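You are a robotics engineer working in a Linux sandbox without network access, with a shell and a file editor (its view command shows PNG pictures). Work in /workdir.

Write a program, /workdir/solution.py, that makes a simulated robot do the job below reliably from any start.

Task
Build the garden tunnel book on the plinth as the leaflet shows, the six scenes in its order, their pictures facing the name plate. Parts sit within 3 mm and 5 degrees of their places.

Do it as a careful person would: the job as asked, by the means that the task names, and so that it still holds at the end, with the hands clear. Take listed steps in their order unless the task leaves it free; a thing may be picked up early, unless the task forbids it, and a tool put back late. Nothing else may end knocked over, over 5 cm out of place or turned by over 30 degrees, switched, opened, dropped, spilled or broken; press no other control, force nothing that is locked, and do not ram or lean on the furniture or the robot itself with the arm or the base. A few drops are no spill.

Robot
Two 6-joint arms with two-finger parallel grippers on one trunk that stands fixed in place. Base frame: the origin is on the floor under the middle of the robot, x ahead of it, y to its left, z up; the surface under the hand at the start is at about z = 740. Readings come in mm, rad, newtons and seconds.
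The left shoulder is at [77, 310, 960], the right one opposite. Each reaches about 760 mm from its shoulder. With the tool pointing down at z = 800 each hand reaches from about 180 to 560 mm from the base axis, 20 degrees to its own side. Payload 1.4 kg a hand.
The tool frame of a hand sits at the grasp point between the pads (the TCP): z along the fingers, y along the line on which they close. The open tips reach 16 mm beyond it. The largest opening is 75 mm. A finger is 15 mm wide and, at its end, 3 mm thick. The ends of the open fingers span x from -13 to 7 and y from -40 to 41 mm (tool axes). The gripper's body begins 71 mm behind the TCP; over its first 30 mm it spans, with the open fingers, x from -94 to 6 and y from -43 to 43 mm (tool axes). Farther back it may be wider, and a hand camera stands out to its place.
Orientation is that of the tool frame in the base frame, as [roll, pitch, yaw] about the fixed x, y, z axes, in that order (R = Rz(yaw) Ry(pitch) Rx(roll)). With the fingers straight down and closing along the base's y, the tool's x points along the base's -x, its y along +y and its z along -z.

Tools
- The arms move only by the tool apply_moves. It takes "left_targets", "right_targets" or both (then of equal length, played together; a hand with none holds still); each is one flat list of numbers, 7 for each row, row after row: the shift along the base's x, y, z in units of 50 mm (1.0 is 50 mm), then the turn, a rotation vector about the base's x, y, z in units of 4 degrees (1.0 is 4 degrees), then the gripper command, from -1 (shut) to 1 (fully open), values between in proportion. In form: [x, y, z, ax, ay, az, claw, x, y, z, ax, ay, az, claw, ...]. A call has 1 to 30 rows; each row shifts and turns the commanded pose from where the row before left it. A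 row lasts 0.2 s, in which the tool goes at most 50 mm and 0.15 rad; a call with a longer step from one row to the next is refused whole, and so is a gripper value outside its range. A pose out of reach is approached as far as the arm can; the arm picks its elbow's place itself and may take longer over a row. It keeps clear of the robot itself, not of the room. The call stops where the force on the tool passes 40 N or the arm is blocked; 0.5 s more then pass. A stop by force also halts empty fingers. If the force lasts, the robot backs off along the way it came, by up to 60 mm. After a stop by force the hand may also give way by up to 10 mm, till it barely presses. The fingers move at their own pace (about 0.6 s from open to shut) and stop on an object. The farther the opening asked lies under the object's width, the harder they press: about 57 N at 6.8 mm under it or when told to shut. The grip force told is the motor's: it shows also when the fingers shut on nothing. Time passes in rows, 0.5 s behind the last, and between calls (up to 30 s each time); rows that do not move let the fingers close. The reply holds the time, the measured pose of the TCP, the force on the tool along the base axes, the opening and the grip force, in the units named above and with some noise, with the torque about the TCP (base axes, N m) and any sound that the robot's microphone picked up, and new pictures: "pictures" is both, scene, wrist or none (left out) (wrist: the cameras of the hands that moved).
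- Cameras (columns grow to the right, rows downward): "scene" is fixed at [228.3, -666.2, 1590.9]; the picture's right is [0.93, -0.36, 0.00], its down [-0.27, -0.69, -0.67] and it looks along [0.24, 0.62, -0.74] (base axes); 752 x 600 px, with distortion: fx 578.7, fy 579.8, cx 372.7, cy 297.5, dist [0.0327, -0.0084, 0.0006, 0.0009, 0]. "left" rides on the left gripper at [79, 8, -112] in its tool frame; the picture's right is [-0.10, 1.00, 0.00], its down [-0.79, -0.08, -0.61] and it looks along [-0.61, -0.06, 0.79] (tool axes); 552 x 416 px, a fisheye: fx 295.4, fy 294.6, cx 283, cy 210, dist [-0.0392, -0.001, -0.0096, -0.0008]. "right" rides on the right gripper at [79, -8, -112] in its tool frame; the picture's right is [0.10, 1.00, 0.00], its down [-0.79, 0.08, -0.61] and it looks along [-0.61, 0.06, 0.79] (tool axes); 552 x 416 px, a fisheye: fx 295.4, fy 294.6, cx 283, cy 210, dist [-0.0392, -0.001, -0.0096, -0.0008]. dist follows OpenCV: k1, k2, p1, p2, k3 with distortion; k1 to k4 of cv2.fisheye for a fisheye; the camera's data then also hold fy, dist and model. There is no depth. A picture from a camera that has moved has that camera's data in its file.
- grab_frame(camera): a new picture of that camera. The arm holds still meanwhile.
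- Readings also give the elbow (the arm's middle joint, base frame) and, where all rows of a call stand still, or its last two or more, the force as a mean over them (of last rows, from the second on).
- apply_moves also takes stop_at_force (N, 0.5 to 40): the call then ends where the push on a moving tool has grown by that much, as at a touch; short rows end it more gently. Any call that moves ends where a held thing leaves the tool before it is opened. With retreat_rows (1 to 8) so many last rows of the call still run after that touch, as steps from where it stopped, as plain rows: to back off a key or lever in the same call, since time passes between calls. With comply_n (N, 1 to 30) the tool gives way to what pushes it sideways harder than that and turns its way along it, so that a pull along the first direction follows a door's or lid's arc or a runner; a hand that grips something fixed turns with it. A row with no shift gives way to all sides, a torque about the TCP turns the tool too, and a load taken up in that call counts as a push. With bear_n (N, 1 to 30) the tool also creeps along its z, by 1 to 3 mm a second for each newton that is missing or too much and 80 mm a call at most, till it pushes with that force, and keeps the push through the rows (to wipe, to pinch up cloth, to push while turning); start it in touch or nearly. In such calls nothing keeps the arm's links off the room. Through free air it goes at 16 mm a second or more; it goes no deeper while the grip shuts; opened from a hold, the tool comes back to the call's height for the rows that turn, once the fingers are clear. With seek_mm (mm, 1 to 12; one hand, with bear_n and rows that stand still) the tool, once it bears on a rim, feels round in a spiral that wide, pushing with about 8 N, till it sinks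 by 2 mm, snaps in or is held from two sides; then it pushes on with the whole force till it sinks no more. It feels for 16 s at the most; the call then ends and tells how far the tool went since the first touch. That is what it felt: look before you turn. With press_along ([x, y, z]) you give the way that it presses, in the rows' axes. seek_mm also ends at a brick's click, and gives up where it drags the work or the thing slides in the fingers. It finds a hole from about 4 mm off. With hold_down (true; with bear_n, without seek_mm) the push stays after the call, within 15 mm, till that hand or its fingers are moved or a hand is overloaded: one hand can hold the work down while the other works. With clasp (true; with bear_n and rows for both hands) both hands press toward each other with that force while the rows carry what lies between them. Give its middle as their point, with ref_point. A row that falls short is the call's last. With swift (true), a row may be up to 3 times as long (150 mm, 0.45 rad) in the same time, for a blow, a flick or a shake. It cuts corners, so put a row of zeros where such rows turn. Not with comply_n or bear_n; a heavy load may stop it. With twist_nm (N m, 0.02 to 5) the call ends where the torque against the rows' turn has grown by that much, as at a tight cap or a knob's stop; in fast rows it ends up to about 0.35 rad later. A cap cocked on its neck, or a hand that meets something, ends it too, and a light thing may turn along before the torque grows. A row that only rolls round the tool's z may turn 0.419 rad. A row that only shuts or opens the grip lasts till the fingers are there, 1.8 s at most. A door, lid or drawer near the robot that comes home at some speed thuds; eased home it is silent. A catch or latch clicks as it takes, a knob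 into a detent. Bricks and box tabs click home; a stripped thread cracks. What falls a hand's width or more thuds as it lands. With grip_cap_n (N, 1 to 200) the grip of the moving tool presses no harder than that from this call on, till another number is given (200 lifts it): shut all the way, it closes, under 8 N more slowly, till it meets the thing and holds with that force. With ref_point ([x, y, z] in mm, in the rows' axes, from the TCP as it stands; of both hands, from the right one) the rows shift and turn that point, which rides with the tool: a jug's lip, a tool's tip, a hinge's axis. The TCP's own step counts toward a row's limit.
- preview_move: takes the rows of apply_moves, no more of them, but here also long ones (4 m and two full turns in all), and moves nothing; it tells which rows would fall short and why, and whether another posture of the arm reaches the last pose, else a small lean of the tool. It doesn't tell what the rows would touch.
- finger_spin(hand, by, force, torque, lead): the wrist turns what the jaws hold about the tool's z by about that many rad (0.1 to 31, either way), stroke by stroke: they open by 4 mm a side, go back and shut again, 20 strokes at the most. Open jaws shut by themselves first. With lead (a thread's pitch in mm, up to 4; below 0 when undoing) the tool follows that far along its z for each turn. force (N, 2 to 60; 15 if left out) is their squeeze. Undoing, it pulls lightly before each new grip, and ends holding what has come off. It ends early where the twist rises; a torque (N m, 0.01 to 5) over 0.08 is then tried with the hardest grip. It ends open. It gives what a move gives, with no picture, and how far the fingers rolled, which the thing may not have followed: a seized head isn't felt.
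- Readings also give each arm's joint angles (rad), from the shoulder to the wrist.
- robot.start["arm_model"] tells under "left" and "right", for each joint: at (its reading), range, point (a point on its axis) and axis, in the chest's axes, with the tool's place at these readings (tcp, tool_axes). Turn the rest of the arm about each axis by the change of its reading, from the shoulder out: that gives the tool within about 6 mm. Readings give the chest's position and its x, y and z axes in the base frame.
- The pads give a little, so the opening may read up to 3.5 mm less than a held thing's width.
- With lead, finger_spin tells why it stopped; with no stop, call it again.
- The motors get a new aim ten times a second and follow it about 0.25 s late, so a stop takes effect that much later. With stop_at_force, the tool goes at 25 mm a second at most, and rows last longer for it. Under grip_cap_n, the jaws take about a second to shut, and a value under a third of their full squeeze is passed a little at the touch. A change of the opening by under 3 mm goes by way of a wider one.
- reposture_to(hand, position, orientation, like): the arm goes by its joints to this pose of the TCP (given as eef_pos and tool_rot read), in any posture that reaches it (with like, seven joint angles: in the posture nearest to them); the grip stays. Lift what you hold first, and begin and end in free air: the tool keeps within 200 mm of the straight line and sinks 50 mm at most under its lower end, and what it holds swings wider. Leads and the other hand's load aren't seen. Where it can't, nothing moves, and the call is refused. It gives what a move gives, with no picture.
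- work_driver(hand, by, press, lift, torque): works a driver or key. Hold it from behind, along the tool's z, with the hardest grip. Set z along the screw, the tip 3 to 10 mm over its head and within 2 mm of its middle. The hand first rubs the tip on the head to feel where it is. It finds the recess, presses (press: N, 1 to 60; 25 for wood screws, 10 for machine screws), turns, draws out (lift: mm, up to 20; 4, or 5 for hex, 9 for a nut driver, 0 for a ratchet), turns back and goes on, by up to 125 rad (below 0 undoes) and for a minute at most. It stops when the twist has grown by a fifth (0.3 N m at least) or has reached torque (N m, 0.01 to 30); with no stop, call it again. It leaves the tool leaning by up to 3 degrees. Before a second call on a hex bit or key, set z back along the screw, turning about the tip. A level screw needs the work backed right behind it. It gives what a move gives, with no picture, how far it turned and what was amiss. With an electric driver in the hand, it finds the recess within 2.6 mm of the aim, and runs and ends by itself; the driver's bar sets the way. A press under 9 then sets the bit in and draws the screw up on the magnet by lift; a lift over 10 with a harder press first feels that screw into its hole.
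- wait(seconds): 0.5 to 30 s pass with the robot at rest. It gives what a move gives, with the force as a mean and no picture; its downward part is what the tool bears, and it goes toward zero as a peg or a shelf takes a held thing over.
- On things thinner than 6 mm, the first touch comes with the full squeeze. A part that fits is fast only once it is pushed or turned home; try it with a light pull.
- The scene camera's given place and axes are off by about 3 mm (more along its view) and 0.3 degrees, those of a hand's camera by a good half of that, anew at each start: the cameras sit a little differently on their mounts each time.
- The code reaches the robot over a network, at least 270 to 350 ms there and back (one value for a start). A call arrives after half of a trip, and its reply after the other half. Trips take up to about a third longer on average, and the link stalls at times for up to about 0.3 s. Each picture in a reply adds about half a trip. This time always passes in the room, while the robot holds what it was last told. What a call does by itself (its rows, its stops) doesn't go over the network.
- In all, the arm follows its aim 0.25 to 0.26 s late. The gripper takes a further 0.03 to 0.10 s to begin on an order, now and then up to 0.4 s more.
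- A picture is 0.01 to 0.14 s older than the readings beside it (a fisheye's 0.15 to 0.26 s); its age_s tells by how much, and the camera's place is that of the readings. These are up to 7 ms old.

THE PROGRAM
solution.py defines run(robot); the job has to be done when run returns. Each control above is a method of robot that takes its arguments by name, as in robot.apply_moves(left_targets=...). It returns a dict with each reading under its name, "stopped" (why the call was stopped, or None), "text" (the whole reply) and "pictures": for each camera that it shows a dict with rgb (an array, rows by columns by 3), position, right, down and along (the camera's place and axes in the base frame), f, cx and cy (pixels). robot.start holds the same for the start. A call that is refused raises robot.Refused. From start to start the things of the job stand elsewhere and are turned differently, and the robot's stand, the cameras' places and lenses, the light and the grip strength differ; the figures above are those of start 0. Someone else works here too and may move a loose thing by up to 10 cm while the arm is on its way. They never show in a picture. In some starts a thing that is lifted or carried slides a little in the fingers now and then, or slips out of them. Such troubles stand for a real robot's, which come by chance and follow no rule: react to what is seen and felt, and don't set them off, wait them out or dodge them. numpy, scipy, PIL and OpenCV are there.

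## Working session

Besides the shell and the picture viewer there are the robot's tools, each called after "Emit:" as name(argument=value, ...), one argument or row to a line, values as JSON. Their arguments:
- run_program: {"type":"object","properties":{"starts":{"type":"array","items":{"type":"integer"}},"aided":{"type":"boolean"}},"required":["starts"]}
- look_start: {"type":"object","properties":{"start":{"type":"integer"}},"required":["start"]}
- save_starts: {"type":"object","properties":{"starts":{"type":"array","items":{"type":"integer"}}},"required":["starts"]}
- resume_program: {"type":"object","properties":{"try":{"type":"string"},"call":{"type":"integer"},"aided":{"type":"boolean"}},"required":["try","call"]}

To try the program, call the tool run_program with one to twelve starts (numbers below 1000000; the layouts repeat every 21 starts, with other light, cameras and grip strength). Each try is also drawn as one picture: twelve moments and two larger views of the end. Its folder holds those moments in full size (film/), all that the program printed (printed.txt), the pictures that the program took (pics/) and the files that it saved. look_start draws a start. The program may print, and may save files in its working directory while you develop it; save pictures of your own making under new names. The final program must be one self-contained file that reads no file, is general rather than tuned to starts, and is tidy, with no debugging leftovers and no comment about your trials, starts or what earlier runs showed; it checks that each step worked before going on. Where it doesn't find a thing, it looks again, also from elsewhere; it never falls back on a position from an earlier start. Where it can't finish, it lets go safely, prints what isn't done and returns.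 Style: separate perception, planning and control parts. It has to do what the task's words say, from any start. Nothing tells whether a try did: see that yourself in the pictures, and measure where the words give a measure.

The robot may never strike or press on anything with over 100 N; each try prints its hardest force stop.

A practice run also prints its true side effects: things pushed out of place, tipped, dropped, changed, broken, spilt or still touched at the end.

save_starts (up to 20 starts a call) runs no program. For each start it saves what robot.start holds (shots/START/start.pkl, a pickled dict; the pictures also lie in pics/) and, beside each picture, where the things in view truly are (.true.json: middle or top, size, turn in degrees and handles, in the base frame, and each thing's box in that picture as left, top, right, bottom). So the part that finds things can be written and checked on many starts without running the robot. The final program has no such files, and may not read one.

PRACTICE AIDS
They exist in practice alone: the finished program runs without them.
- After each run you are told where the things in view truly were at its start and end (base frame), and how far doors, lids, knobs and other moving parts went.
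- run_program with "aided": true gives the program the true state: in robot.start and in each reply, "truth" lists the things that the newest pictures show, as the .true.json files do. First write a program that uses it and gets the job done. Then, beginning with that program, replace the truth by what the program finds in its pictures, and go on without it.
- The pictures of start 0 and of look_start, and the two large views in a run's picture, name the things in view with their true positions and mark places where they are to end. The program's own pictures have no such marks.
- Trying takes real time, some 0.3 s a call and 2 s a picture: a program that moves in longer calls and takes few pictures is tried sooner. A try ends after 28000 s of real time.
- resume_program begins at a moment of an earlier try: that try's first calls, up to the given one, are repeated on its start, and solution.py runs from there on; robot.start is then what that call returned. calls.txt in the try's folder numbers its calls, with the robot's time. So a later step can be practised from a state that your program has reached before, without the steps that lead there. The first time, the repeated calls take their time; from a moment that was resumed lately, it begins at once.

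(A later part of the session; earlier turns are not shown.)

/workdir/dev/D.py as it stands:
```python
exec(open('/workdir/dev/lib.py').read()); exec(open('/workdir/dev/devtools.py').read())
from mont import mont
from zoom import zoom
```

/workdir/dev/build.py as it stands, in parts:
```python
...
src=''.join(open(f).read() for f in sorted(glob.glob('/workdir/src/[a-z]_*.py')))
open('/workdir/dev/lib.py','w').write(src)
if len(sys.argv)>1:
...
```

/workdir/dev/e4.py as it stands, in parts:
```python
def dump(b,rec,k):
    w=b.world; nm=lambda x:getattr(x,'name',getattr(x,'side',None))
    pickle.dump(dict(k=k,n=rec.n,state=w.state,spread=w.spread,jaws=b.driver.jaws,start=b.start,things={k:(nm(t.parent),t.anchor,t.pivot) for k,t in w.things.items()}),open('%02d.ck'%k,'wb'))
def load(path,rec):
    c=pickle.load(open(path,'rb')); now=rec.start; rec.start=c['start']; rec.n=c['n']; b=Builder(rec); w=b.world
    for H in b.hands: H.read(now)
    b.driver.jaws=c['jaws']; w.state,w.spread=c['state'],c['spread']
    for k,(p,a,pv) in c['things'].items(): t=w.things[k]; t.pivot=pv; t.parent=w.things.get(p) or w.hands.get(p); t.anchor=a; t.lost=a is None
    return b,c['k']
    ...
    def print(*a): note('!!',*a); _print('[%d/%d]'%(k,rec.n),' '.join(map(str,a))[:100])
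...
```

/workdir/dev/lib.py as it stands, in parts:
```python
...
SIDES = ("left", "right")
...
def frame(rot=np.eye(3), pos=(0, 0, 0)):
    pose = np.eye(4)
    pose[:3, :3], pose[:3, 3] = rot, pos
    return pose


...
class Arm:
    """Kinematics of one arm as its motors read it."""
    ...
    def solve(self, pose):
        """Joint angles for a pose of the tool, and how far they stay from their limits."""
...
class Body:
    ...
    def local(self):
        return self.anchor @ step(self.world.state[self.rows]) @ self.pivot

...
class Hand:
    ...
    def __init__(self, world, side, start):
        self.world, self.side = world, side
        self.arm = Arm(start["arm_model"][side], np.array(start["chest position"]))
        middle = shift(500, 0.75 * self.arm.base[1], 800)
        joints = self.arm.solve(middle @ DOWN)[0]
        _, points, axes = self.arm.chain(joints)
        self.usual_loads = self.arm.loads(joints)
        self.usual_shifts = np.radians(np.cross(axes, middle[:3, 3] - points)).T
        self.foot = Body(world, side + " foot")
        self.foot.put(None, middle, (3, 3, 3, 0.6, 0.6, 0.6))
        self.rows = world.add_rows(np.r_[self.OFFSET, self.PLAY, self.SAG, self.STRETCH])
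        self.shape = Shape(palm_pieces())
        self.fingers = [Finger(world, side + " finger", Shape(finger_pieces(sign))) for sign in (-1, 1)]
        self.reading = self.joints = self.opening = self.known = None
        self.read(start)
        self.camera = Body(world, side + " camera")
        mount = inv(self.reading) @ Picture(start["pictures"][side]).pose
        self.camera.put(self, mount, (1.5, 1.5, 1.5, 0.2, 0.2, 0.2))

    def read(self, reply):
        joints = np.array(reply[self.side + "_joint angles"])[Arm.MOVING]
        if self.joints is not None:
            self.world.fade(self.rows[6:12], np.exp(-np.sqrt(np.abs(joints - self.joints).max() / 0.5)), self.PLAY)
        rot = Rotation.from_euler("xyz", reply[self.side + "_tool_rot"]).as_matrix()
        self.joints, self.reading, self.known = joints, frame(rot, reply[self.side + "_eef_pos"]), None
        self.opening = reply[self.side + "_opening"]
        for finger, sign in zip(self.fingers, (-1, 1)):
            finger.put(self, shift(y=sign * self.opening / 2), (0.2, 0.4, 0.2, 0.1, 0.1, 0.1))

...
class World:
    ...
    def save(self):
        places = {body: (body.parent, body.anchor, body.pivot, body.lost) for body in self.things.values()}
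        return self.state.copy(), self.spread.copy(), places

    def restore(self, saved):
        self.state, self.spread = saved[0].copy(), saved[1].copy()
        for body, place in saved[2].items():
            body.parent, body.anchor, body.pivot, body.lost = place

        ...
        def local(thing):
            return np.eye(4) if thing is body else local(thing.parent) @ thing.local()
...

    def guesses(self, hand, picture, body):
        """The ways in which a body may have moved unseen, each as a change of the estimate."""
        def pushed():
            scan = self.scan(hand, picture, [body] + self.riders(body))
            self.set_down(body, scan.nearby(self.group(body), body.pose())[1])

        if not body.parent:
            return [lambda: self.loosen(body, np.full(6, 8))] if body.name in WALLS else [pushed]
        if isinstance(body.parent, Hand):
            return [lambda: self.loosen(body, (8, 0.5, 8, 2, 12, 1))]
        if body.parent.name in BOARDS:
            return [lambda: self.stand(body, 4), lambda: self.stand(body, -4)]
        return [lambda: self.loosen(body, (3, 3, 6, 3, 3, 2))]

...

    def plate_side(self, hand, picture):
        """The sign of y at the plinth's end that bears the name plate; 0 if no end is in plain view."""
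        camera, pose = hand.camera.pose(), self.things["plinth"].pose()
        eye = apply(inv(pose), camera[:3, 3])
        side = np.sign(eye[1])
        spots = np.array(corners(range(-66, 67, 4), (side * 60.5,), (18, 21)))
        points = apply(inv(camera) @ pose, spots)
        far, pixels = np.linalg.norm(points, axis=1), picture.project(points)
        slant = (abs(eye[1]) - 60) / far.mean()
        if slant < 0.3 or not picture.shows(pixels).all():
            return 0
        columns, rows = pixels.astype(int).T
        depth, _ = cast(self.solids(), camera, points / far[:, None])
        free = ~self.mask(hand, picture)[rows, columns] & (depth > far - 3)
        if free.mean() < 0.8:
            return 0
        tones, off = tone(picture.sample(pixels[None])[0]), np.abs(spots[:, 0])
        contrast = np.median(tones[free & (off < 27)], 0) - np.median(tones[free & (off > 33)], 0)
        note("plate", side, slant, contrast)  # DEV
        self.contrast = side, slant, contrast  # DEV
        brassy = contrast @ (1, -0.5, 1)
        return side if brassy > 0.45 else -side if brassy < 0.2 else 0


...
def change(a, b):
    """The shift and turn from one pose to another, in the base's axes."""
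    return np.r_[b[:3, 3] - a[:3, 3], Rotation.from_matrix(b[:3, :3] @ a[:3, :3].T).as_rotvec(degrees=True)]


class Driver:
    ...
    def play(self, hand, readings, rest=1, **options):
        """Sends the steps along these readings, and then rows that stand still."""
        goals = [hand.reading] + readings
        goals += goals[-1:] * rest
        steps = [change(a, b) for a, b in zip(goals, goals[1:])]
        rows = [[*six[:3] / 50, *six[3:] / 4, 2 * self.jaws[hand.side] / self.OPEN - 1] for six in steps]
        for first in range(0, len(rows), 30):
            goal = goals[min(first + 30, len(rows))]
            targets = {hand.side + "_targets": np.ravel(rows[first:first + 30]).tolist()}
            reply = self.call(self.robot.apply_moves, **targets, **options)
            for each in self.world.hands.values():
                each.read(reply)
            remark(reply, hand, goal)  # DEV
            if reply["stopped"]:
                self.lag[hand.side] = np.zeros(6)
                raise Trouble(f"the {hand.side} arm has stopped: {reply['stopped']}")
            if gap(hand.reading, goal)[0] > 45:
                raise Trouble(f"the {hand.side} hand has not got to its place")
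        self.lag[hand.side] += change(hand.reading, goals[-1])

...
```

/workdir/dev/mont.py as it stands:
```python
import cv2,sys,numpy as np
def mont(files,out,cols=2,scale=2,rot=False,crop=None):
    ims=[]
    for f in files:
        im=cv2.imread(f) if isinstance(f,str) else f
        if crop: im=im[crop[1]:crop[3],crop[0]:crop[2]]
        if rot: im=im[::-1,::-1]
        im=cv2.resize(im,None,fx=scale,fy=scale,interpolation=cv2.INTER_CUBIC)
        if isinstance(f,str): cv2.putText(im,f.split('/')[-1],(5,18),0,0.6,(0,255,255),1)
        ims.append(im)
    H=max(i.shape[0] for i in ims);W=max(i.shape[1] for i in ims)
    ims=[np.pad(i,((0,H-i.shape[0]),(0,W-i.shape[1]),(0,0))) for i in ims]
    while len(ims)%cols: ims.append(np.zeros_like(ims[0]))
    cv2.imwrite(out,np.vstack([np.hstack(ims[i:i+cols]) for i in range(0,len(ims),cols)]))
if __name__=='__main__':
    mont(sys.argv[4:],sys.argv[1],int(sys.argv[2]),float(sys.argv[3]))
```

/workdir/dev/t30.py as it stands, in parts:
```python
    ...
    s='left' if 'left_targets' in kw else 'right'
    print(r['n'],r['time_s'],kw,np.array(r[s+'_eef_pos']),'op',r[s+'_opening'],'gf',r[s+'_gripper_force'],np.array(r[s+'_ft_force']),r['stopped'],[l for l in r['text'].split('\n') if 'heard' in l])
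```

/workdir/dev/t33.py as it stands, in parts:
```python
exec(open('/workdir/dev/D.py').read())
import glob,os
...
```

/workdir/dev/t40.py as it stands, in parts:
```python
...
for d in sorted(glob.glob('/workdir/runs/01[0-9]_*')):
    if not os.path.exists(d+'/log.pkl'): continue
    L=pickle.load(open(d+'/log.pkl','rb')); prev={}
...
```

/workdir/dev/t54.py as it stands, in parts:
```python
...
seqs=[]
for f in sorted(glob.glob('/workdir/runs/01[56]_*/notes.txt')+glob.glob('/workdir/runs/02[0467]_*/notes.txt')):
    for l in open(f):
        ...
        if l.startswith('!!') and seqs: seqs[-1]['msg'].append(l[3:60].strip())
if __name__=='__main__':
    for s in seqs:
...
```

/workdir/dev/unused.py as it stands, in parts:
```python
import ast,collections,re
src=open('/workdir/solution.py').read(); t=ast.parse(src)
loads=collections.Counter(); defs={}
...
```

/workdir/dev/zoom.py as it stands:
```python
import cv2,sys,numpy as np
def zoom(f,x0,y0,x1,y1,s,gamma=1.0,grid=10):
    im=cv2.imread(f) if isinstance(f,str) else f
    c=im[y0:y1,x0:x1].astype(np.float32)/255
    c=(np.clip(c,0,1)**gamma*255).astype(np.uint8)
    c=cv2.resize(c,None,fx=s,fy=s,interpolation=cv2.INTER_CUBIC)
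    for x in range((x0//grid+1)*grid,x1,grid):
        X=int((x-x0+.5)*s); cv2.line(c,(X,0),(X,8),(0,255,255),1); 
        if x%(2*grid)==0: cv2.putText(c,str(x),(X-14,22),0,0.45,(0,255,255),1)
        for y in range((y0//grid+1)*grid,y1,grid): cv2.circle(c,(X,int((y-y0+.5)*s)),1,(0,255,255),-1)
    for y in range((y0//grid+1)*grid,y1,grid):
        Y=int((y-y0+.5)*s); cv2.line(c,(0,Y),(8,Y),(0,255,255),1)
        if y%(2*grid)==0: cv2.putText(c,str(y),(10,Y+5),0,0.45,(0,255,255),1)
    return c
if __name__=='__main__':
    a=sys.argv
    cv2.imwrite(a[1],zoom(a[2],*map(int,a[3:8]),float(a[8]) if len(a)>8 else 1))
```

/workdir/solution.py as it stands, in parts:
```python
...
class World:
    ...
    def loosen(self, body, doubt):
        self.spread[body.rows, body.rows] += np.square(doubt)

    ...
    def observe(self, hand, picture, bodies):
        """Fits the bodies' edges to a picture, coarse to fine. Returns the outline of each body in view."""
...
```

```bash
cd /workdir; awk '/== step 1 /{f=1} f' runs/031_start136/notes.txt | cut -c1-175 | head -120
```

```text
== step 1 call 13 t 33.20 real 67 cpu 11
drag left flip 180 tilt 0 12 [324.69   0.   739.95   0.02   0.01 131.43]
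   look l plinth plin 438/87 roof 155/73 cres 9/99 BL 649/92 BR 428/97 W1 164/91 blue 14/100 yell 144/79 gree 298/68 purp 67/97 pink 77/74 crea 74/71 f 54/88 f 62/72
   aim [-1.06  0.87 22.21] lean 0.03 joints [0.5  0.92 1.23 0.96 1.57 0.53]
   look l plinth plin 483/78 roof 128/71 cres 8/100 BL 605/97 BR 405/91 W1 114/91 blue 16/94 yell 130/85 gree 280/62 purp 55/95 pink 73/72 crea 75/64 f 55/83 f 62/66
   aim [ 0.13  0.25 12.5 ] lean 0.05 joints [0.5  0.93 1.25 0.93 1.57 0.53]
   look l plinth plin 488/76 roof 90/69 cres 4/100 BL 536/95 BR 398/91 W1 80/92 blue 49/93 yell 120/74 gree 234/59 purp 44/98 pink 71/85 crea 76/52 f 44/81 f 61/40
   aim [ 1.67 -0.24  0.9 ] lean 0.06 joints [0.5  0.95 1.26 0.91 1.57 0.53]
   closing lean 0 abs -0.00
   shut 16.50 [ 1.57  0.17 -0.7  -0.17  0.08 -0.08]
   REPLY l t 50.30 F [ 4.8 -3.  -9.6] miss [ 0.   0.9 -9.4 -0.  -0.   0.1] op 16.50 [] None
   drag 103.81 44.57 [-0.01 -0.86  9.4   0.    0.   -0.11] 16.50
   REPLY l t 53.40 F [-3.   2.1  0.4] miss [ 85.4  20.6   7.3   0.9  -0.7 -26. ] op 0.00 ['stopped in row 12 (left hand): the held thing left the tool; the commanded pose is n
!! the left arm has stopped: stopped in row 12 (left hand): the held thing left the tool; the commanded pose is now the measured one
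drag left flip 180 tilt 0 12 [324.69   0.   740.     0.     0.   131.43]
   look l plinth plin 489/92 roof 145/71 BL 345/95 BR 348/92 W1 357/93 W2 208/83 gree 49/79 purp 38/88 crea 47/46 f 52/94 f 60/73
!! the plinth has been moved
drag left flip 180 tilt 0 12 [324.69   0.   739.97   0.02   0.01 131.43]
   look l plinth plin 477/81 roof 114/70 BL 494/91 BR 366/90 W1 505/91 W2 29/97 yell 63/84 gree 215/57 purp 41/98 pink 16/64 crea 66/52 f 55/92 f 61/64
   aim [ 1.94 -1.16 22.54] lean 0.03 joints [0.5  0.8  1.45 0.87 1.56 0.71]
   look l plinth plin 470/80 roof 80/68 BL 464/93 BR 366/89 W1 470/90 W2 9/92 yell 70/76 gree 196/54 purp 28/97 pink 23/70 crea 51/47 f 56/82 f 61/57
   aim [ 0.06  0.06 12.21] lean 0.04 joints [0.5  0.83 1.45 0.85 1.56 0.7 ]
   look l plinth plin 477/77 roof 47/69 BL 435/92 BR 357/88 W1 431/91 yell 70/87 gree 179/54 purp 28/97 pink 25/83 crea 53/56 f 44/81 f 62/34
   aim [-0.4   0.59  0.87] lean 0.05 joints [0.51 0.85 1.46 0.81 1.56 0.7 ]
   closing lean 0 abs -0.00
   shut 16.50 [-0.16 -0.28 -0.69 -0.12 -0.15  0.14]
   REPLY l t 73.10 F [ -0.3  -0.7 -10.1] miss [ 0.8  1.5 -8.5  0.2  0.1  0.2] op 16.50 [] None
   drag 88.21 34.78 [-0.84 -1.55  8.54 -0.23 -0.06 -0.18] 16.50
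   REPLY l t 79.00 F [ 4.7  0.  -9.1] miss [ 8.9  4.1  1.2  1.4 -1.8  1.6] op 16.50 [] None
   drag 12.47 1.56 [-9.71 -5.67  7.3  -1.67  1.77 -1.78] 16.50
   REPLY l t 80.20 F [ 4.9  0.6 -8. ] miss [ 0.3 -0.9  0.3  0.1  0.1  0.9] op 16.50 [] None
   drag 1.03 0.88 [-10.    -4.74   7.02  -1.78   1.65  -2.66] 16.50
   REPLY l t 81.40 F [-2.7  3.5  6.3] miss [-9.1 -3.8  6.9 -1.5  1.6 -2.2] op 16.50 [] None
   look l plinth plin 477/87 roof 152/65 BL 8/100 BR 255/84 purp 18/100 crea 27/88 f 55/98 f 62/100
   dragged [327.5    1.2  740.     0.01   0.01 132.93] 1.09
== step 2 call 41 t 84.30 real 171 cpu 18
   look r plinth plin 573/85 roof 154/78 BL 218/94 BR 85/96 W1 50/53 W2 34/76 yell 23/97 gree 93/73 purp 39/85 crea 11/35 f 89/70 f 89/78
plate 1.00 0.64 [ 0.59 -0.19  0.58]
== step 3 call 44 t 92.90 real 186 cpu 19
take first wall left flip 0 tilt 10
   look l first wall BL 719/85 BR 30/100 W1 218/77 W2 426/79 blue 65/76 yell 206/68 gree 244/75 pink 212/82 f 56/98 f 59/96
   aim [-1.83  1.37 69.78] lean -0.08 joints [-0.06  0.84  0.99  1.11  1.56  0.03]
   look l first wall BL 735/76 W1 149/65 W2 635/83 blue 23/91 yell 233/69 gree 254/71 pink 224/75 f 52/90 f 58/72
   aim [-1.66 -0.01  0.26] lean -0.12 joints [-0.06  0.89  1.18  0.87  1.56  0.04]
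   closing lean 0 abs -0.12
   shut 14.60 [ 1.64  0.57  1.04  0.1  -0.06 -0.11]
   second guess first wall 167.81 0.39 167.81 0.39
   look l first wall BL 787/75 W1 167/38 W2 668/85 blue 40/95 yell 238/65 gree 266/76 pink 221/78
   second guess first wall 141.81 0.44 141.80 0.47
   look l first wall BL 598/86 BR 61/100 W1 141/44 W2 278/77 blue 64/99 yell 201/59 gree 213/72 pink 164/78
   look l first wall plin 315/90 BL 74/97 BR 11/74 W1 193/87
   look r first wall plin 523/89 BL 361/92 W1 684/85 W2 93/49 blue 24/82 yell 68/74 gree 67/69 pink 76/92 f 71/69 f 89/30
   look l first wall plin 505/88 roof 160/66 BR 268/79 W1 194/90 purp 31/97 crea 34/78
  offset 2.14 16.17 [ 2.06  1.52 16.17 -0.11 -0.61  0.11] in hand [ 1.38  0.04  2.15  0.45  0.02 -0.08]
   look r first wall plin 497/88 BL 359/91 W1 676/85 W2 93/48 blue 24/82 yell 72/75 gree 67/66 pink 77/92 f 69/66 f 89/31
   look l first wall plin 466/89 roof 121/56 BR 247/79 W1 193/89 purp 23/99 crea 33/82
  offset 1.97 4.51 [-0.99  1.96  4.51  0.21  0.09  0.11] in hand [ 1.49  0.03  2.02  0.43  0.03 -0.07]
   look r first wall plin 470/86 BL 358/90 W1 676/87 W2 95/45 blue 24/87 yell 72/76 gree 65/66 pink 77/93 f 68/66 f 89/30
   look l first wall plin 465/92 roof 123/59 BR 245/84 W1 193/90 purp 23/99 crea 33/81
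  offset 1.06 2.03 [-0.79  1.06  2.03  0.23  0.18 -0.01] in hand [ 1.54  0.03  1.97  0.41  0.04 -0.04]
   look r first wall plin 450/81 BL 357/91 W1 605/93 W2 93/48 blue 24/89 yell 72/76 gree 66/66 pink 77/86 f 66/65 f 89/31
   look l first wall plin 490/95 roof 100/56 BR 238/79 W1 116/83 purp 19/100 crea 32/82
  offset 0.22 -8.71 [ 0.18  0.03 -8.71  0.02  0.2  -0.06] in hand [ 1.56  0.01  1.83  0.31  0.12 -0.05]
   look r first wall plin 428/87 BL 356/92 W1 632/91 W2 93/50 blue 24/80 yell 73/73 gree 66/67 pink 77/89 f 65/69 f 89/30
   look l first wall plin 486/93 roof 91/56 BR 235/85 W1 163/84 purp 18/100 crea 33/78
  offset 0.39 -13.63 [  0.15  -0.38 -13.63  -0.06  -0.13  -0.13] in hand [ 1.4   0.03  2.09  0.31  0.06 -0.04]
   look r first wall plin 434/85 BL 357/92 W1 769/89 W2 95/50 blue 24/84 yell 71/73 gree 64/69 pink 77/94 f 76/71 f 89/31
  seated 1 0.18 0.09 [-0.03 -0.15  0.09  0.09  0.26 -0.23]
== step 4 call 76 t 138.80 real 314 cpu 27
take second wall left flip 0 tilt 10
   look l second wall BL 962/79 W2 188/86 blue 35/91 yell 194/68 gree 205/78 pink 188/74 f 56/98 f 59/94
   aim [-3.27  2.21 71.43] lean -0.09 joints [-0.18  0.88  0.92  1.16  1.54 -0.07]
   look l second wall BL 880/74 W2 181/51 blue 45/82 yell 191/73 gree 109/72 pink 185/78 f 55/89 f 59/86
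   aim [ 0.37 -1.93  2.11] lean -0.08 joints [-0.17  0.92  1.12  0.9   1.53 -0.07]
   closing lean 0 abs -0.08
   shut 14.60 [ 0.69  0.43  1.32 -0.04 -0.04 -0.  ]
   second guess second wall 137.68 0.49 129.07 0.65
   look l second wall BL 933/71 W2 137/49 blue 42/89 yell 201/69 gree 155/69 pink 196/82
   look l second wall BL 873/57 BR 25/100 W2 131/58 blue 32/90 yell 178/58 gree 173/72 pink 153/75
   look l second wall plin 290/98 roof 485/86 cres 10/77 BR 408/88 W1 639/92 W2 164/64 purp 81/90 crea 100/63
   look r second wall plin 349/90 roof 252/78 BL 250/92 BR 103/97 W1 194/76 W2 112/62 blue 41/98 yell 51/70 gree 17/70 purp 178/88 pink 56/92 crea 78/78 f 88/57 f 87/42
   look l second wall plin 383/79 roof 562/83 BR 347/90 W1 920/92 W2 175/82 purp 136/81
  offset 3.88 17.57 [ 3.72 -0.02 17.57 -0.18  0.19 -0.24] in hand [-0.44  0.07  2.15  0.75  0.34  0.38]
   look r second wall plin 320/81 roof 252/78 BL 252/90 BR 106/95 W1 200/92 W2 90/64 blue 41/95 yell 50/67 gree 17/67 purp 178/85 pink 56/94 crea 78/73 f 92/57 f 84/42
   look l second wall plin 346/75 roof 569/83 BR 335/92 W1 933/92 W2 182/87 purp 137/81
  offset 3.88 6.54 [-3.71  0.38  6.54 -0.11  0.17 -0.25] in hand [-0.37  0.08  2.08  0.71  0.32  0.39]
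   look r second wall plin 319/80 roof 251/78 BL 252/91 BR 106/95 W1 203/91 W2 95/72 blue 41/92 yell 50/71 gree 16/66 purp 178/85 pink 56/93 crea 78/76 f 92/57 f 84/39
   look l second wall plin 374/78 roof 564/82 BR 302/92 W1 936/92 W2 150/82 purp 126/85
  offset 0.27 1.02 [-0.    0.27  1.02 -0.16 -0.51 -0.02] in hand [-0.39  0.05  2.14  0.66  0.32  0.37]
   look r second wall plin 317/79 roof 252/78 BL 251/91 BR 106/96 W1 209/85 W2 66/69 blue 41/95 yell 51/73 gree 17/69 purp 178/85 pink 56/92 crea 77/78 f 93/55 f 66/46
   look l second wall plin 344/77 roof 551/82 BR 298/91 W1 934/91 W2 173/83 purp 99/93
  offset 0.43 -9.71 [-0.06  0.43 -9.71 -0.04  0.05  0.05] in hand [-0.3   0.07  2.    0.66  0.35  0.39]
   look r second wall plin 315/78 roof 250/77 BL 252/89 BR 107/97 W1 217/82 W2 130/82 blue 41/97 yell 51/70 gree 17/65 purp 176/85 pink 56/93 crea 77/77 f 93/58 f 65/44
   look l second wall plin 364/77 roof 540/85 BR 293/90 W1 934/91 W2 172/84 purp 78/95
  offset 0.51 -14.00 [  0.06   0.51 -14.    -0.02   0.1    0.07] in hand [-0.28  0.08  1.95  0.61  0.31  0.4 ]
   look r second wall plin 316/82 roof 250/77 BL 251/87 BR 104/96 W1 262/85 W2 168/77 blue 41/94 yell 52/72 gree 18/65 purp 176/83 pink 56/96 crea 77/76 f 93/60 f 74/48
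  seated 1 0.19 0.25 [ 0.01  0.19  0.25 -0.12 -0.16  0.09]
plinth [328.46   1.19 739.89  -0.01   0.09 -47.01]
roof [ 391.97 -218.58  744.87   -4.     -3.82   95.53]
crest [ 593.54 -330.56  748.76   -0.12    0.23  -90.02]
wall board [536.18 277.87 740.18  -0.01   0.   -89.39]
roof board [ 527.81 -271.69  740.24    0.01    0.07  -89.99]
first wall [292.12  39.73 752.28   0.1    0.3  -47.23]
second wall [364.48 -37.7  752.06   0.25  -0.21 133.08]
blue [602.63 207.94 748.82  -2.5    2.46 -89.43]
yellow [514.62 206.13 749.27  -2.81   2.82 -89.34]
green [470.42 205.93 749.02  -2.87   3.05 -89.17]
purple [ 483.87 -200.11  748.72    2.54   -2.64  -90.05]
pink [558.53 206.9  749.22  -2.84   2.8  -89.36]
cream [ 549.61 -200.18  748.59    2.48   -2.66  -89.99]
```

```bash
cd /workdir; cat > dev/t55.py <<'E'
exec(open('/workdir/dev/D.py').read())
import glob
def seq(run,side):
    L=pickle.load(open(run+'/log.pkl','rb')); st=L[0][1]; arm=Arm(st['arm_model'][side],np.array(st['chest position']))
    rd=lambda r: frame(Rotation.from_euler('xyz',r[side+'_tool_rot']).as_matrix(),r[side+'_eef_pos'])
    cmd=rd(st); out=[]
    for tag,r in L[1:]:
        if r['call']!='apply_moves' or side+'_targets' not in r['kw']: continue
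        rows=np.reshape(r['kw'][side+'_targets'],(-1,7)); Q=[arm.solve(cmd)[0]]
        for x in rows:
            cmd=frame(Rotation.from_rotvec(x[3:6]*4,degrees=True).as_matrix()@cmd[:3,:3],cmd[:3,3]+50*x[:3]); Q.append(arm.solve(cmd)[0])
        if r['stopped']: cmd=rd(r)
        q=arm.solve(rd(r))[0]
        out.append(dict(n=r['n'],tag=tag,Q=np.degrees(Q),q=np.degrees(q),cmd=cmd,rd=rd(r),stop=r['stopped'],F=r[side+'_ft_force'],op=r[side+'_opening']))
    return out,arm
if __name__=='__main__':
    o,arm=seq('/workdir/runs/'+sys.argv[1],'left')
    for c in o:
        if int(sys.argv[2])<=c['n']<=int(sys.argv[3]): print(c['n'],len(c['Q'])-1,'dq',c['Q'][-1]-c['Q'][0],'lag',c['Q'][-1]-c['q'],'xyz',change(c['rd'],c['cmd'])[:3])
E
python dev/t55.py 031_start136 44 110
```

```text
45 9 dq [  9.59  48.94 -55.27  -4.21  -0.33   9.95] lag [-0.12  0.35 -0.57  0.14 -0.23  0.38] xyz [ 1.4   0.15 -0.26]
47 2 dq [ 0.2   0.62  1.12 -1.78  0.12  0.41] lag [-0.07 -0.34  0.58 -0.35 -0.15  0.31] xyz [-0.54 -0.16  0.16]
48 6 dq [  0.07   2.05  10.   -12.06   0.08  -0.01] lag [ 0.19  0.26 -0.45  0.07 -0.04  0.44] xyz [ 1.58 -1.96 -0.14]
50 2 dq [0. 0. 0. 0. 0. 0.] lag [ 0.25  0.09 -0.51  0.3  -0.05  0.39] xyz [ 1.38 -2.46  1.46]
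51 3 dq [-0.   -0.65 -1.14  1.78  0.   -0.  ] lag [ 0.12 -0.67  0.75 -0.56 -0.04  0.36] xyz [ 0.08 -1.35  2.07]
52 2 dq [ 0.   -0.68 -1.53  2.21  0.01  0.  ] lag [ 0.06 -0.64  0.1   0.06 -0.02  0.42] xyz [ 0.67 -0.88  4.66]
54 4 dq [ -0.07  -2.84 -19.49  20.32  -0.02  -0.06] lag [-0.07  0.18 -1.06  0.61 -0.05  0.21] xyz [0.9  0.31 3.23]
56 12 dq [ 49.49 -31.59  48.37  -5.44  10.64  91.86] lag [-0.35 -0.29  0.21 -0.53  0.27 -0.06] xyz [3.14 1.01 0.76]
58 6 dq [ -0.27   5.73  15.71 -21.9    0.06  -0.11] lag [ 0.08  0.14  0.06 -0.13  0.37  0.25] xyz [ 0.53  0.36 -1.11]
62 4 dq [ 0.34  1.29  0.73 -1.36  0.13  0.22] lag [ 0.11  0.06 -0.25  0.15  0.32  0.34] xyz [ 0.97 -0.56  0.54]
65 2 dq [ 0.18  0.33  0.04 -0.45 -0.21  0.07] lag [ 0.07  0.   -0.28  0.03  0.11  0.34] xyz [ 1.27 -1.4   1.09]
68 6 dq [ 0.03  1.44  1.3  -2.89 -0.23  0.05] lag [ 0.05 -0.01  0.43 -0.94  0.    0.31] xyz [ 0.82 -1.24 -1.42]
71 2 dq [-0.    0.5   0.85 -1.53 -0.02  0.06] lag [ 0.16  0.19  0.28 -0.82  0.08  0.43] xyz [ 0.43 -1.58 -2.08]
74 2 dq [0. 0. 0. 0. 0. 0.] lag [ 0.03  0.19 -0.07 -0.22  0.06  0.51] xyz [ 0.93 -0.98 -0.78]
75 3 dq [-0.09 -6.76 -8.52 15.21 -0.   -0.1 ] lag [ 0.31 -0.45  0.03  0.3   0.06  0.45] xyz [-1.67 -0.74  2.44]
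77 18 dq [-56.22  32.03 -51.18  10.44 -11.68 -98.59] lag [ 0.24 -0.3  -0.13  0.08 -0.34 -0.  ] xyz [ 1.08 -2.82  2.96]
79 2 dq [ 0.27  0.29  2.07 -2.81 -0.25 -0.2 ] lag [ 0.21 -0.79  0.87 -0.52 -0.22  0.06] xyz [-0.01 -2.5   2.51]
80 6 dq [  0.02   1.86  10.46 -12.38   0.14   0.12] lag [ 0.03 -0.26  0.43 -0.26 -0.06  0.09] xyz [-0.42 -0.62  0.21]
82 2 dq [-0.16  0.51 -0.44  0.24  0.17  0.06] lag [-0.06 -0.17 -0.06  0.12 -0.13  0.22] xyz [ 0.23 -0.03  1.65]
83 2 dq [0. 0. 0. 0. 0. 0.] lag [ 0.09 -0.19 -0.04  0.17 -0.08  0.14] xyz [ 0.13 -1.13  1.65]
84 3 dq [ 0.   -0.61 -1.21  1.81  0.01  0.  ] lag [ 0.12 -0.54 -0.13  0.38 -0.09  0.17] xyz [ 0.51 -1.35  4.87]
85 2 dq [ 0.   -0.64 -1.59  2.23  0.01  0.  ] lag [ 0.16 -0.23 -0.45  0.51 -0.07  0.21] xyz [ 0.81 -1.56  3.76]
88 4 dq [ -0.07  -4.01 -17.33  18.3   -0.04  -0.05] lag [-0.08 -0.45 -0.27  0.35 -0.28  0.17] xyz [-0.43 -0.32  4.74]
90 22 dq [ 59.1   -6.3    9.98   8.77  -8.79 -78.87] lag [ 0.29  0.35 -1.11  0.65 -0.02  0.26] xyz [-1.11 -2.35  2.25]
92 6 dq [  0.41   2.35  18.52 -20.21   0.03   0.32] lag [ 0.19  1.44 -2.29  0.96 -0.06  0.44] xyz [ 1.88 -4.83 -0.88]
96 5 dq [-0.11  1.85 -0.57 -1.12 -0.2   0.13] lag [ 0.16  0.84 -1.26  0.67 -0.25  0.65] xyz [-0.57 -2.6  -1.02]
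99 3 dq [-0.08 -0.45  1.75 -1.16 -0.12  0.17] lag [ 0.04  0.11 -0.24 -0.06 -0.36  0.5 ] xyz [-0.52 -1.62  0.09]
102 6 dq [-0.09  0.18  2.54 -3.22 -0.13 -0.07] lag [ 0.05  0.2  -0.12 -0.23 -0.39  0.42] xyz [-0.65 -1.69 -1.1 ]
105 2 dq [-0.07  0.41  0.46 -0.8  -0.04 -0.13] lag [-0.07  0.42 -0.38 -0.01 -0.44  0.35] xyz [-0.06 -1.22 -1.62]
108 2 dq [0. 0. 0. 0. 0. 0.] lag [ 0.07  0.41 -0.62  0.17 -0.26  0.27] xyz [ 0.04 -2.12 -0.52]
109 3 dq [-0.06 -3.92 -9.93 13.83 -0.01 -0.06] lag [ 0.22 -0.45  0.05  0.17 -0.25  0.45] xyz [-2.35 -1.09  3.1 ]
```

```bash
cd /workdir; cat > dev/t56.py <<'E'
__name__='x'; exec(open('/workdir/dev/t55.py').read())
D=[]
for run in sorted(glob.glob('/workdir/runs/026_*')+glob.glob('/workdir/runs/024_*')+glob.glob('/workdir/runs/016_*')):
    for side in SIDES:
        o,arm=seq(run,side)
        if any(c['stop'] for c in o): o=o[:[bool(c['stop']) for c in o].index(True)]
        lag=[change(c['rd'],c['cmd']) for c in o]
        for i in range(3,len(o)):
            c,p=o[i],o[i-1]; d=change(p['cmd'],c['cmd'])
            pos=c['rd'][:3,3]
            if c['op']<26 and abs(c['op']-p['op'])<.3 and np.hypot(pos[0]-325,pos[1])<90 and np.linalg.norm(d[:3])<16 and d[2]>-16 and 3<=c['tag']<=12 and len(c['Q'])>2:
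                # count of small steps since the last long move
                k=0
                while np.linalg.norm(change(o[i-k-2]['cmd'],o[i-k-1]['cmd'])[:3])<16 and k<8: k+=1
                out=pos[:2]-arm.base[:2]; out/=np.linalg.norm(out); R=np.array([[*out,0],[-out[1],out[0],0],[0,0,1]])
                f=lambda l:np.r_[R@l[:3],R@l[3:]]
                D.append(dict(run=run,side=side,k=k,tag=c['tag'],y=f(lag[i]),a=f(lag[i-1]),b=f(lag[i-2]),d=f(d),dq=c['Q'][-1]-c['Q'][0],m=f(np.mean(lag[max(0,i-10):i],0))))
pickle.dump(D,open('/workdir/dev/lag.pkl','wb'))
for k in (0,1):
    S=[d for d in D if d['k']==k]; Y,A,B,M,E=(np.array([d[x] for d in S]) for x in 'yabmd')
    print('step',k,len(S),'mean lag',Y.mean(0),'sd',Y.std(0)); print('  now rms',np.sqrt(((Y-A)**2).mean(0)))
    for j in range(6):
        line=''
        for X in (np.c_[A[:,j]],np.c_[A[:,j],np.ones(len(S))],np.c_[A[:,j],B[:,j],M[:,j],np.ones(len(S))],np.c_[A[:,j],M[:,j],E[:,j],np.ones(len(S))]):
            c=np.linalg.lstsq(X,Y[:,j],rcond=None)[0]; line+='%s %.2f | '%(c,np.sqrt(((Y[:,j]-X@c)**2).mean()))
        print('  ',j,line)
E
python dev/t56.py
```

```text
step 0 499 mean lag [ 0.27  0.1  -0.37  0.04 -0.07  0.04] sd [0.95 1.   2.02 0.21 0.2  0.24]
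  now rms [0.9  0.73 1.33 0.19 0.21 0.19]
   0 [0.56] 0.75 | [0.54 0.14] 0.73 | [0.46 0.01 0.23 0.13] 0.72 | [ 0.5   0.2  -0.06  0.14] 0.72 | 
   1 [0.7] 0.64 | [0.7  0.01] 0.64 | [ 0.59 -0.05  0.39  0.  ] 0.60 | [ 0.55  0.38  0.02 -0.  ] 0.60 | 
   2 [0.88] 1.32 | [ 0.87 -0.3 ] 1.28 | [ 0.89 -0.02 -0.15 -0.24] 1.27 | [ 0.84 -0.1   0.02 -0.18] 1.27 | 
   3 [0.64] 0.17 | [0.63 0.02] 0.17 | [ 0.67 -0.07  0.08  0.01] 0.17 | [ 0.59  0.12  0.23 -0.02] 0.13 | 
   4 [0.48] 0.18 | [ 0.42 -0.03] 0.18 | [ 0.43 -0.06  0.1  -0.03] 0.18 | [ 0.36  0.09  0.14 -0.04] 0.17 | 
   5 [0.65] 0.17 | [0.64 0.01] 0.17 | [ 0.88 -0.34  0.14  0.02] 0.16 | [ 0.62 -0.    0.02  0.01] 0.17 | 
step 1 322 mean lag [ 0.39  0.03 -0.53  0.05 -0.08  0.06] sd [0.82 0.96 1.19 0.21 0.19 0.23]
  now rms [0.67 0.55 1.13 0.15 0.16 0.19]
   0 [0.69] 0.59 | [0.66 0.07] 0.59 | [ 0.55 -0.02  0.24  0.11] 0.57 | [0.52 0.25 0.03 0.11] 0.57 | 
   1 [0.81] 0.51 | [ 0.82 -0.05] 0.51 | [ 0.82 -0.13  0.2  -0.05] 0.49 | [ 0.7   0.2   0.08 -0.04] 0.50 | 
   2 [0.64] 1.04 | [ 0.56 -0.25] 1.01 | [ 0.43 -0.    0.3  -0.45] 0.99 | [ 0.41  0.34  0.08 -0.05] 0.96 | 
   3 [0.75] 0.14 | [0.75 0.  ] 0.14 | [ 0.91 -0.31  0.    0.01] 0.13 | [ 0.61 -0.01  0.27  0.  ] 0.12 | 
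   4 [0.7] 0.15 | [ 0.65 -0.03] 0.15 | [ 0.72 -0.2  -0.01 -0.05] 0.14 | [ 0.49  0.    0.22 -0.05] 0.14 | 
   5 [0.64] 0.17 | [0.62 0.03] 0.17 | [ 0.95 -0.44  0.06  0.03] 0.14 | [0.55 0.02 0.42 0.03] 0.14 | 
```

```bash
cd /workdir; cat > dev/t57.py <<'E'
import sys,pickle,os,io,contextlib,numpy as np
d='/workdir/runs/'+sys.argv[1]; L=pickle.load(open(d+'/log.pkl','rb'))
class Fake:
    Refused=Exception; start=L[0][1]; i=0
    def __getattr__(s,k):
        def f(**kw):
            s.i+=1; assert L[s.i][1]['call']==k; return L[s.i][1]
        return f
G={}; exec(open(d+'/solution.py').read(),G); fk=Fake(); W=G['World']; old=W.track; out=sys.stdout
N={}; exec(open('/workdir/dev/lib.py').read(),N)
import types,inspect
src=open('/workdir/dev/lib.py').read(); a=src.index('    def guesses('); b=src.index('    def plate_side(')
exec('class New:\n'+src[a:b],G); count={}
def track(w,H,pic,*things):
    p=things[0]
    if p.name in G['WALLS'] and isinstance(p.parent,G['Hand']):
        count[p.name]=k=count.get(p.name,0)+1
        if k<=5:
            saved=w.save(); line='%s %s %d: '%(p.name,H.side,k); og=W.guesses; W.guesses=G['New'].guesses
            for dz,rot in ((0,0),(8,0),(14,0),(20,0),(26,0),(32,0),(14,6),(22,-6)):
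                w.restore(saved); true=p.local(); p.anchor=p.anchor@G['shift'](z=dz)@G['turn'](y=rot)
                o=G['New'].track(w,H,pic,*things); e=G['unstep'](G['inv'](true)@p.local())
                line+='%d/%d->%.0f,%.0f(%d%%) '%(dz,rot,np.linalg.norm(e[:3]),np.linalg.norm(e[3:]),100*G['support'](o,[p]))
            w.restore(saved); W.guesses=og; print(line,file=out,flush=True)
    return old(w,H,pic,*things)
W.track=track; os.makedirs('/tmp/x',exist_ok=True); os.chdir('/tmp/x'); G['LAST']=5
with contextlib.redirect_stdout(io.StringIO()): G['run'](fk)
E
python dev/t57.py 031_start136
```

```text
first wall left 1: 0/0->1,0(38%) 8/0->8,0(7%) 14/0->14,0(0%) 20/0->20,0(1%) 26/0->26,0(1%) 32/0->32,0(2%) 14/6->15,6(9%) 22/-6->23,6(2%) 
first wall left 2: 0/0->0,0(44%) 8/0->8,0(28%) 14/0->14,0(23%) 20/0->20,0(23%) 26/0->26,0(20%) 32/0->32,0(19%) 14/6->15,6(29%) 22/-6->23,6(20%) 
first wall left 3: 0/0->0,0(87%) 8/0->8,0(69%) 14/0->14,0(65%) 20/0->20,0(68%) 26/0->26,0(65%) 32/0->32,0(57%) 14/6->15,6(69%) 22/-6->23,6(58%) 
first wall right 4: 0/0->1,0(85%) 8/0->9,0(79%) 14/0->13,0(70%) 20/0->19,0(63%) 26/0->25,0(61%) 32/0->32,0(56%) 14/6->13,0(70%) 22/-6->22,0(63%) 
first wall left 5: 0/0->1,0(90%) 8/0->8,0(71%) 14/0->14,0(68%) 20/0->20,0(72%) 26/0->26,0(68%) 32/0->32,0(61%) 14/6->15,6(72%) 22/-6->23,6(61%) 
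second wall left 1: 0/0->1,1(49%) 8/0->3,2(66%) 14/0->14,0(6%) 20/0->20,0(1%) 26/0->26,2(48%) 32/0->32,2(52%) 14/6->16,6(46%) 22/-6->23,6(3%) 
second wall left 2: 0/0->0,0(58%) 8/0->1,0(54%) 14/0->14,0(12%) 20/0->20,0(14%) 26/0->26,0(7%) 32/0->32,0(8%) 14/6->15,6(33%) 22/-6->23,6(8%) 
second wall left 3: 0/0->1,0(64%) 8/0->8,0(44%) 14/0->14,0(33%) 20/0->20,0(35%) 26/0->26,0(15%) 32/0->34,2(54%) 14/6->15,6(31%) 22/-6->23,6(18%) 
second wall right 4: 0/0->1,0(62%) 8/0->1,0(64%) 14/0->1,0(65%) 20/0->1,0(64%) 26/0->26,0(18%) 32/0->32,0(18%) 14/6->1,0(64%) 22/-6->1,0(63%) 
second wall left 5: 0/0->1,0(82%) 8/0->8,0(59%) 14/0->14,0(55%) 20/0->20,0(53%) 26/0->26,0(52%) 32/0->32,0(63%) 14/6->15,6(51%) 22/-6->21,2(64%) 
```

```bash
cd /workdir; cat > dev/t58.py <<'E'
# replays a run; at each look at a held part scores slide hypotheses (also upward ones, to mimic real slides)
import sys,pickle,os,io,contextlib,time,numpy as np
for run in sys.argv[1:]:
    d='/workdir/runs/'+run; L=pickle.load(open(d+'/log.pkl','rb'))
    class Fake:
        Refused=Exception; start=L[0][1]; i=0
        def __getattr__(s,k):
            def f(**kw):
                s.i+=1; assert L[s.i][1]['call']==k; return L[s.i][1]
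            return f
    G={}; exec(open(d+'/solution.py').read(),G); fk=Fake(); W=G['World']; old=W.track; out=sys.stdout; R=[]; count={}
    def track(w,H,pic,*things):
        p=things[0]
        if isinstance(p.parent,G['Hand']):
            count[p.name]=k=count.get(p.name,0)+1; saved=w.save(); loc=p.local(); rec=dict(run=run,name=p.name,own=H is p.parent,k=k,n=L[fk.i][1]['n'],h={}); t=time.process_time()
            for dz in ((-35,-28,-21,-14,-7,0,3.5,7,14,21,28) if 'wall' in p.name else (-14,-7,0,3.5,7,14)):
                p.anchor=p.anchor@G['shift'](z=dz); w.loosen(p,(0,0,2,0,0,0))
                o=w.observe(H,pic,[p]); z=G['unstep'](G['inv'](loc)@p.local())[2]
                if p in o:
                    O=o[p]; flat=np.abs(p.shape.tangents[O.index,2])<.7; rec['h'][dz]=(O.share.sum(),O.share@O.hits,O.share@flat,O.share@(O.hits&flat),z)
                else: rec['h'][dz]=(0,0,0,0,z)
                w.restore(saved)
            rec['t']=time.process_time()-t; o=old(w,H,pic,*things); rec['dz']=G['unstep'](G['inv'](loc)@p.local())[2]; R.append(rec); return o
        return old(w,H,pic,*things)
    W.track=track; os.makedirs('/tmp/x%d'%os.getpid(),exist_ok=True); os.chdir('/tmp/x%d'%os.getpid())
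    try:
        with contextlib.redirect_stdout(io.StringIO()): G['run'](fk)
    except Exception as e: print(run,repr(e))
    pickle.dump(R,open(d+'/slides.pkl','wb')); print(run,len(R),round(sum(r['t'] for r in R)),flush=True)
E
export OMP_NUM_THREADS=1 OPENBLAS_NUM_THREADS=1; (timeout 560 python dev/t58.py 031_start136 026_start122 026_start124 026_start125 & timeout 560 python dev/t58.py 026_start126 026_start127 026_start128 026_start129; wait)
```

```text
031_start136 26 16
026_start126 114 29
026_start122 130 33
026_start127 110 29
026_start124 112 30
026_start128 127 35
026_start125 110 31
026_start129 124 37
```

```bash
cd /workdir; ls; ls dev | head -100; cat dev/cfg.py; wc -l src/*.py dev/final_a.py; ls runs | tail -20
```

```text
dev
pics
runs
shots
solution.py
src
start0
D.py
R.py
__pycache__
base.py
build.py
cal10.pkl
cal7.pkl
cfg.py
cfg_drop.py
cfg_roof.py
ctl.py
devtools.py
dims.py
e1.py
e2.py
e3.py
e4.py
e5.py
ed1.py
ed2.py
ed3.py
ed4.py
err14.pkl
fallen.pkl
final_a.py
geo.py
kin.py
lag.pkl
lib.py
lv.pkl
m1.py
m2.py
m3.py
m4.py
m5.py
m6.py
mont.py
p1.py
p2.py
src_v1
src_v2
src_v3
src_v4
src_v5
src_v6
sub.py
t1.py
t10.py
t11.py
t12.py
t13.py
t14.py
t15.py
t16.py
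t17.py
t18.py
t19.py
t2.py
t20.py
t21.py
t22.py
t23.py
t24.py
t25.py
t3.py
t30.py
t31.py
t32.py
t33.py
t4.py
t40.py
t41.py
t42.py
t43.py
t44.py
t45.py
t46.py
t47.py
t48.py
t49.py
t5.py
t50.py
t51.py
t52.py
t53.py
t54.py
t55.py
t56.py
t57.py
t58.py
t6.py
t7.py
t8.py
t9.py
tab.py
unused.py
v
views10.pkl
zoom.py
LAST=5
   141 src/a_geometry.py
   124 src/b_models.py
   307 src/c_perception.py
   405 src/d_world.py
   369 src/f_planning.py
   119 src/g_control.py
   385 src/h_job.py
  1817 dev/final_a.py
  3667 total
026_start130
026_start131
026_start132
026_start133
027_start113
028_start113
029_start134
030_start135
030_start136
030_start137
030_start138
030_start139
030_start140
030_start141
030_start142
030_start143
030_start144
030_start145
030_start146
031_start136
```

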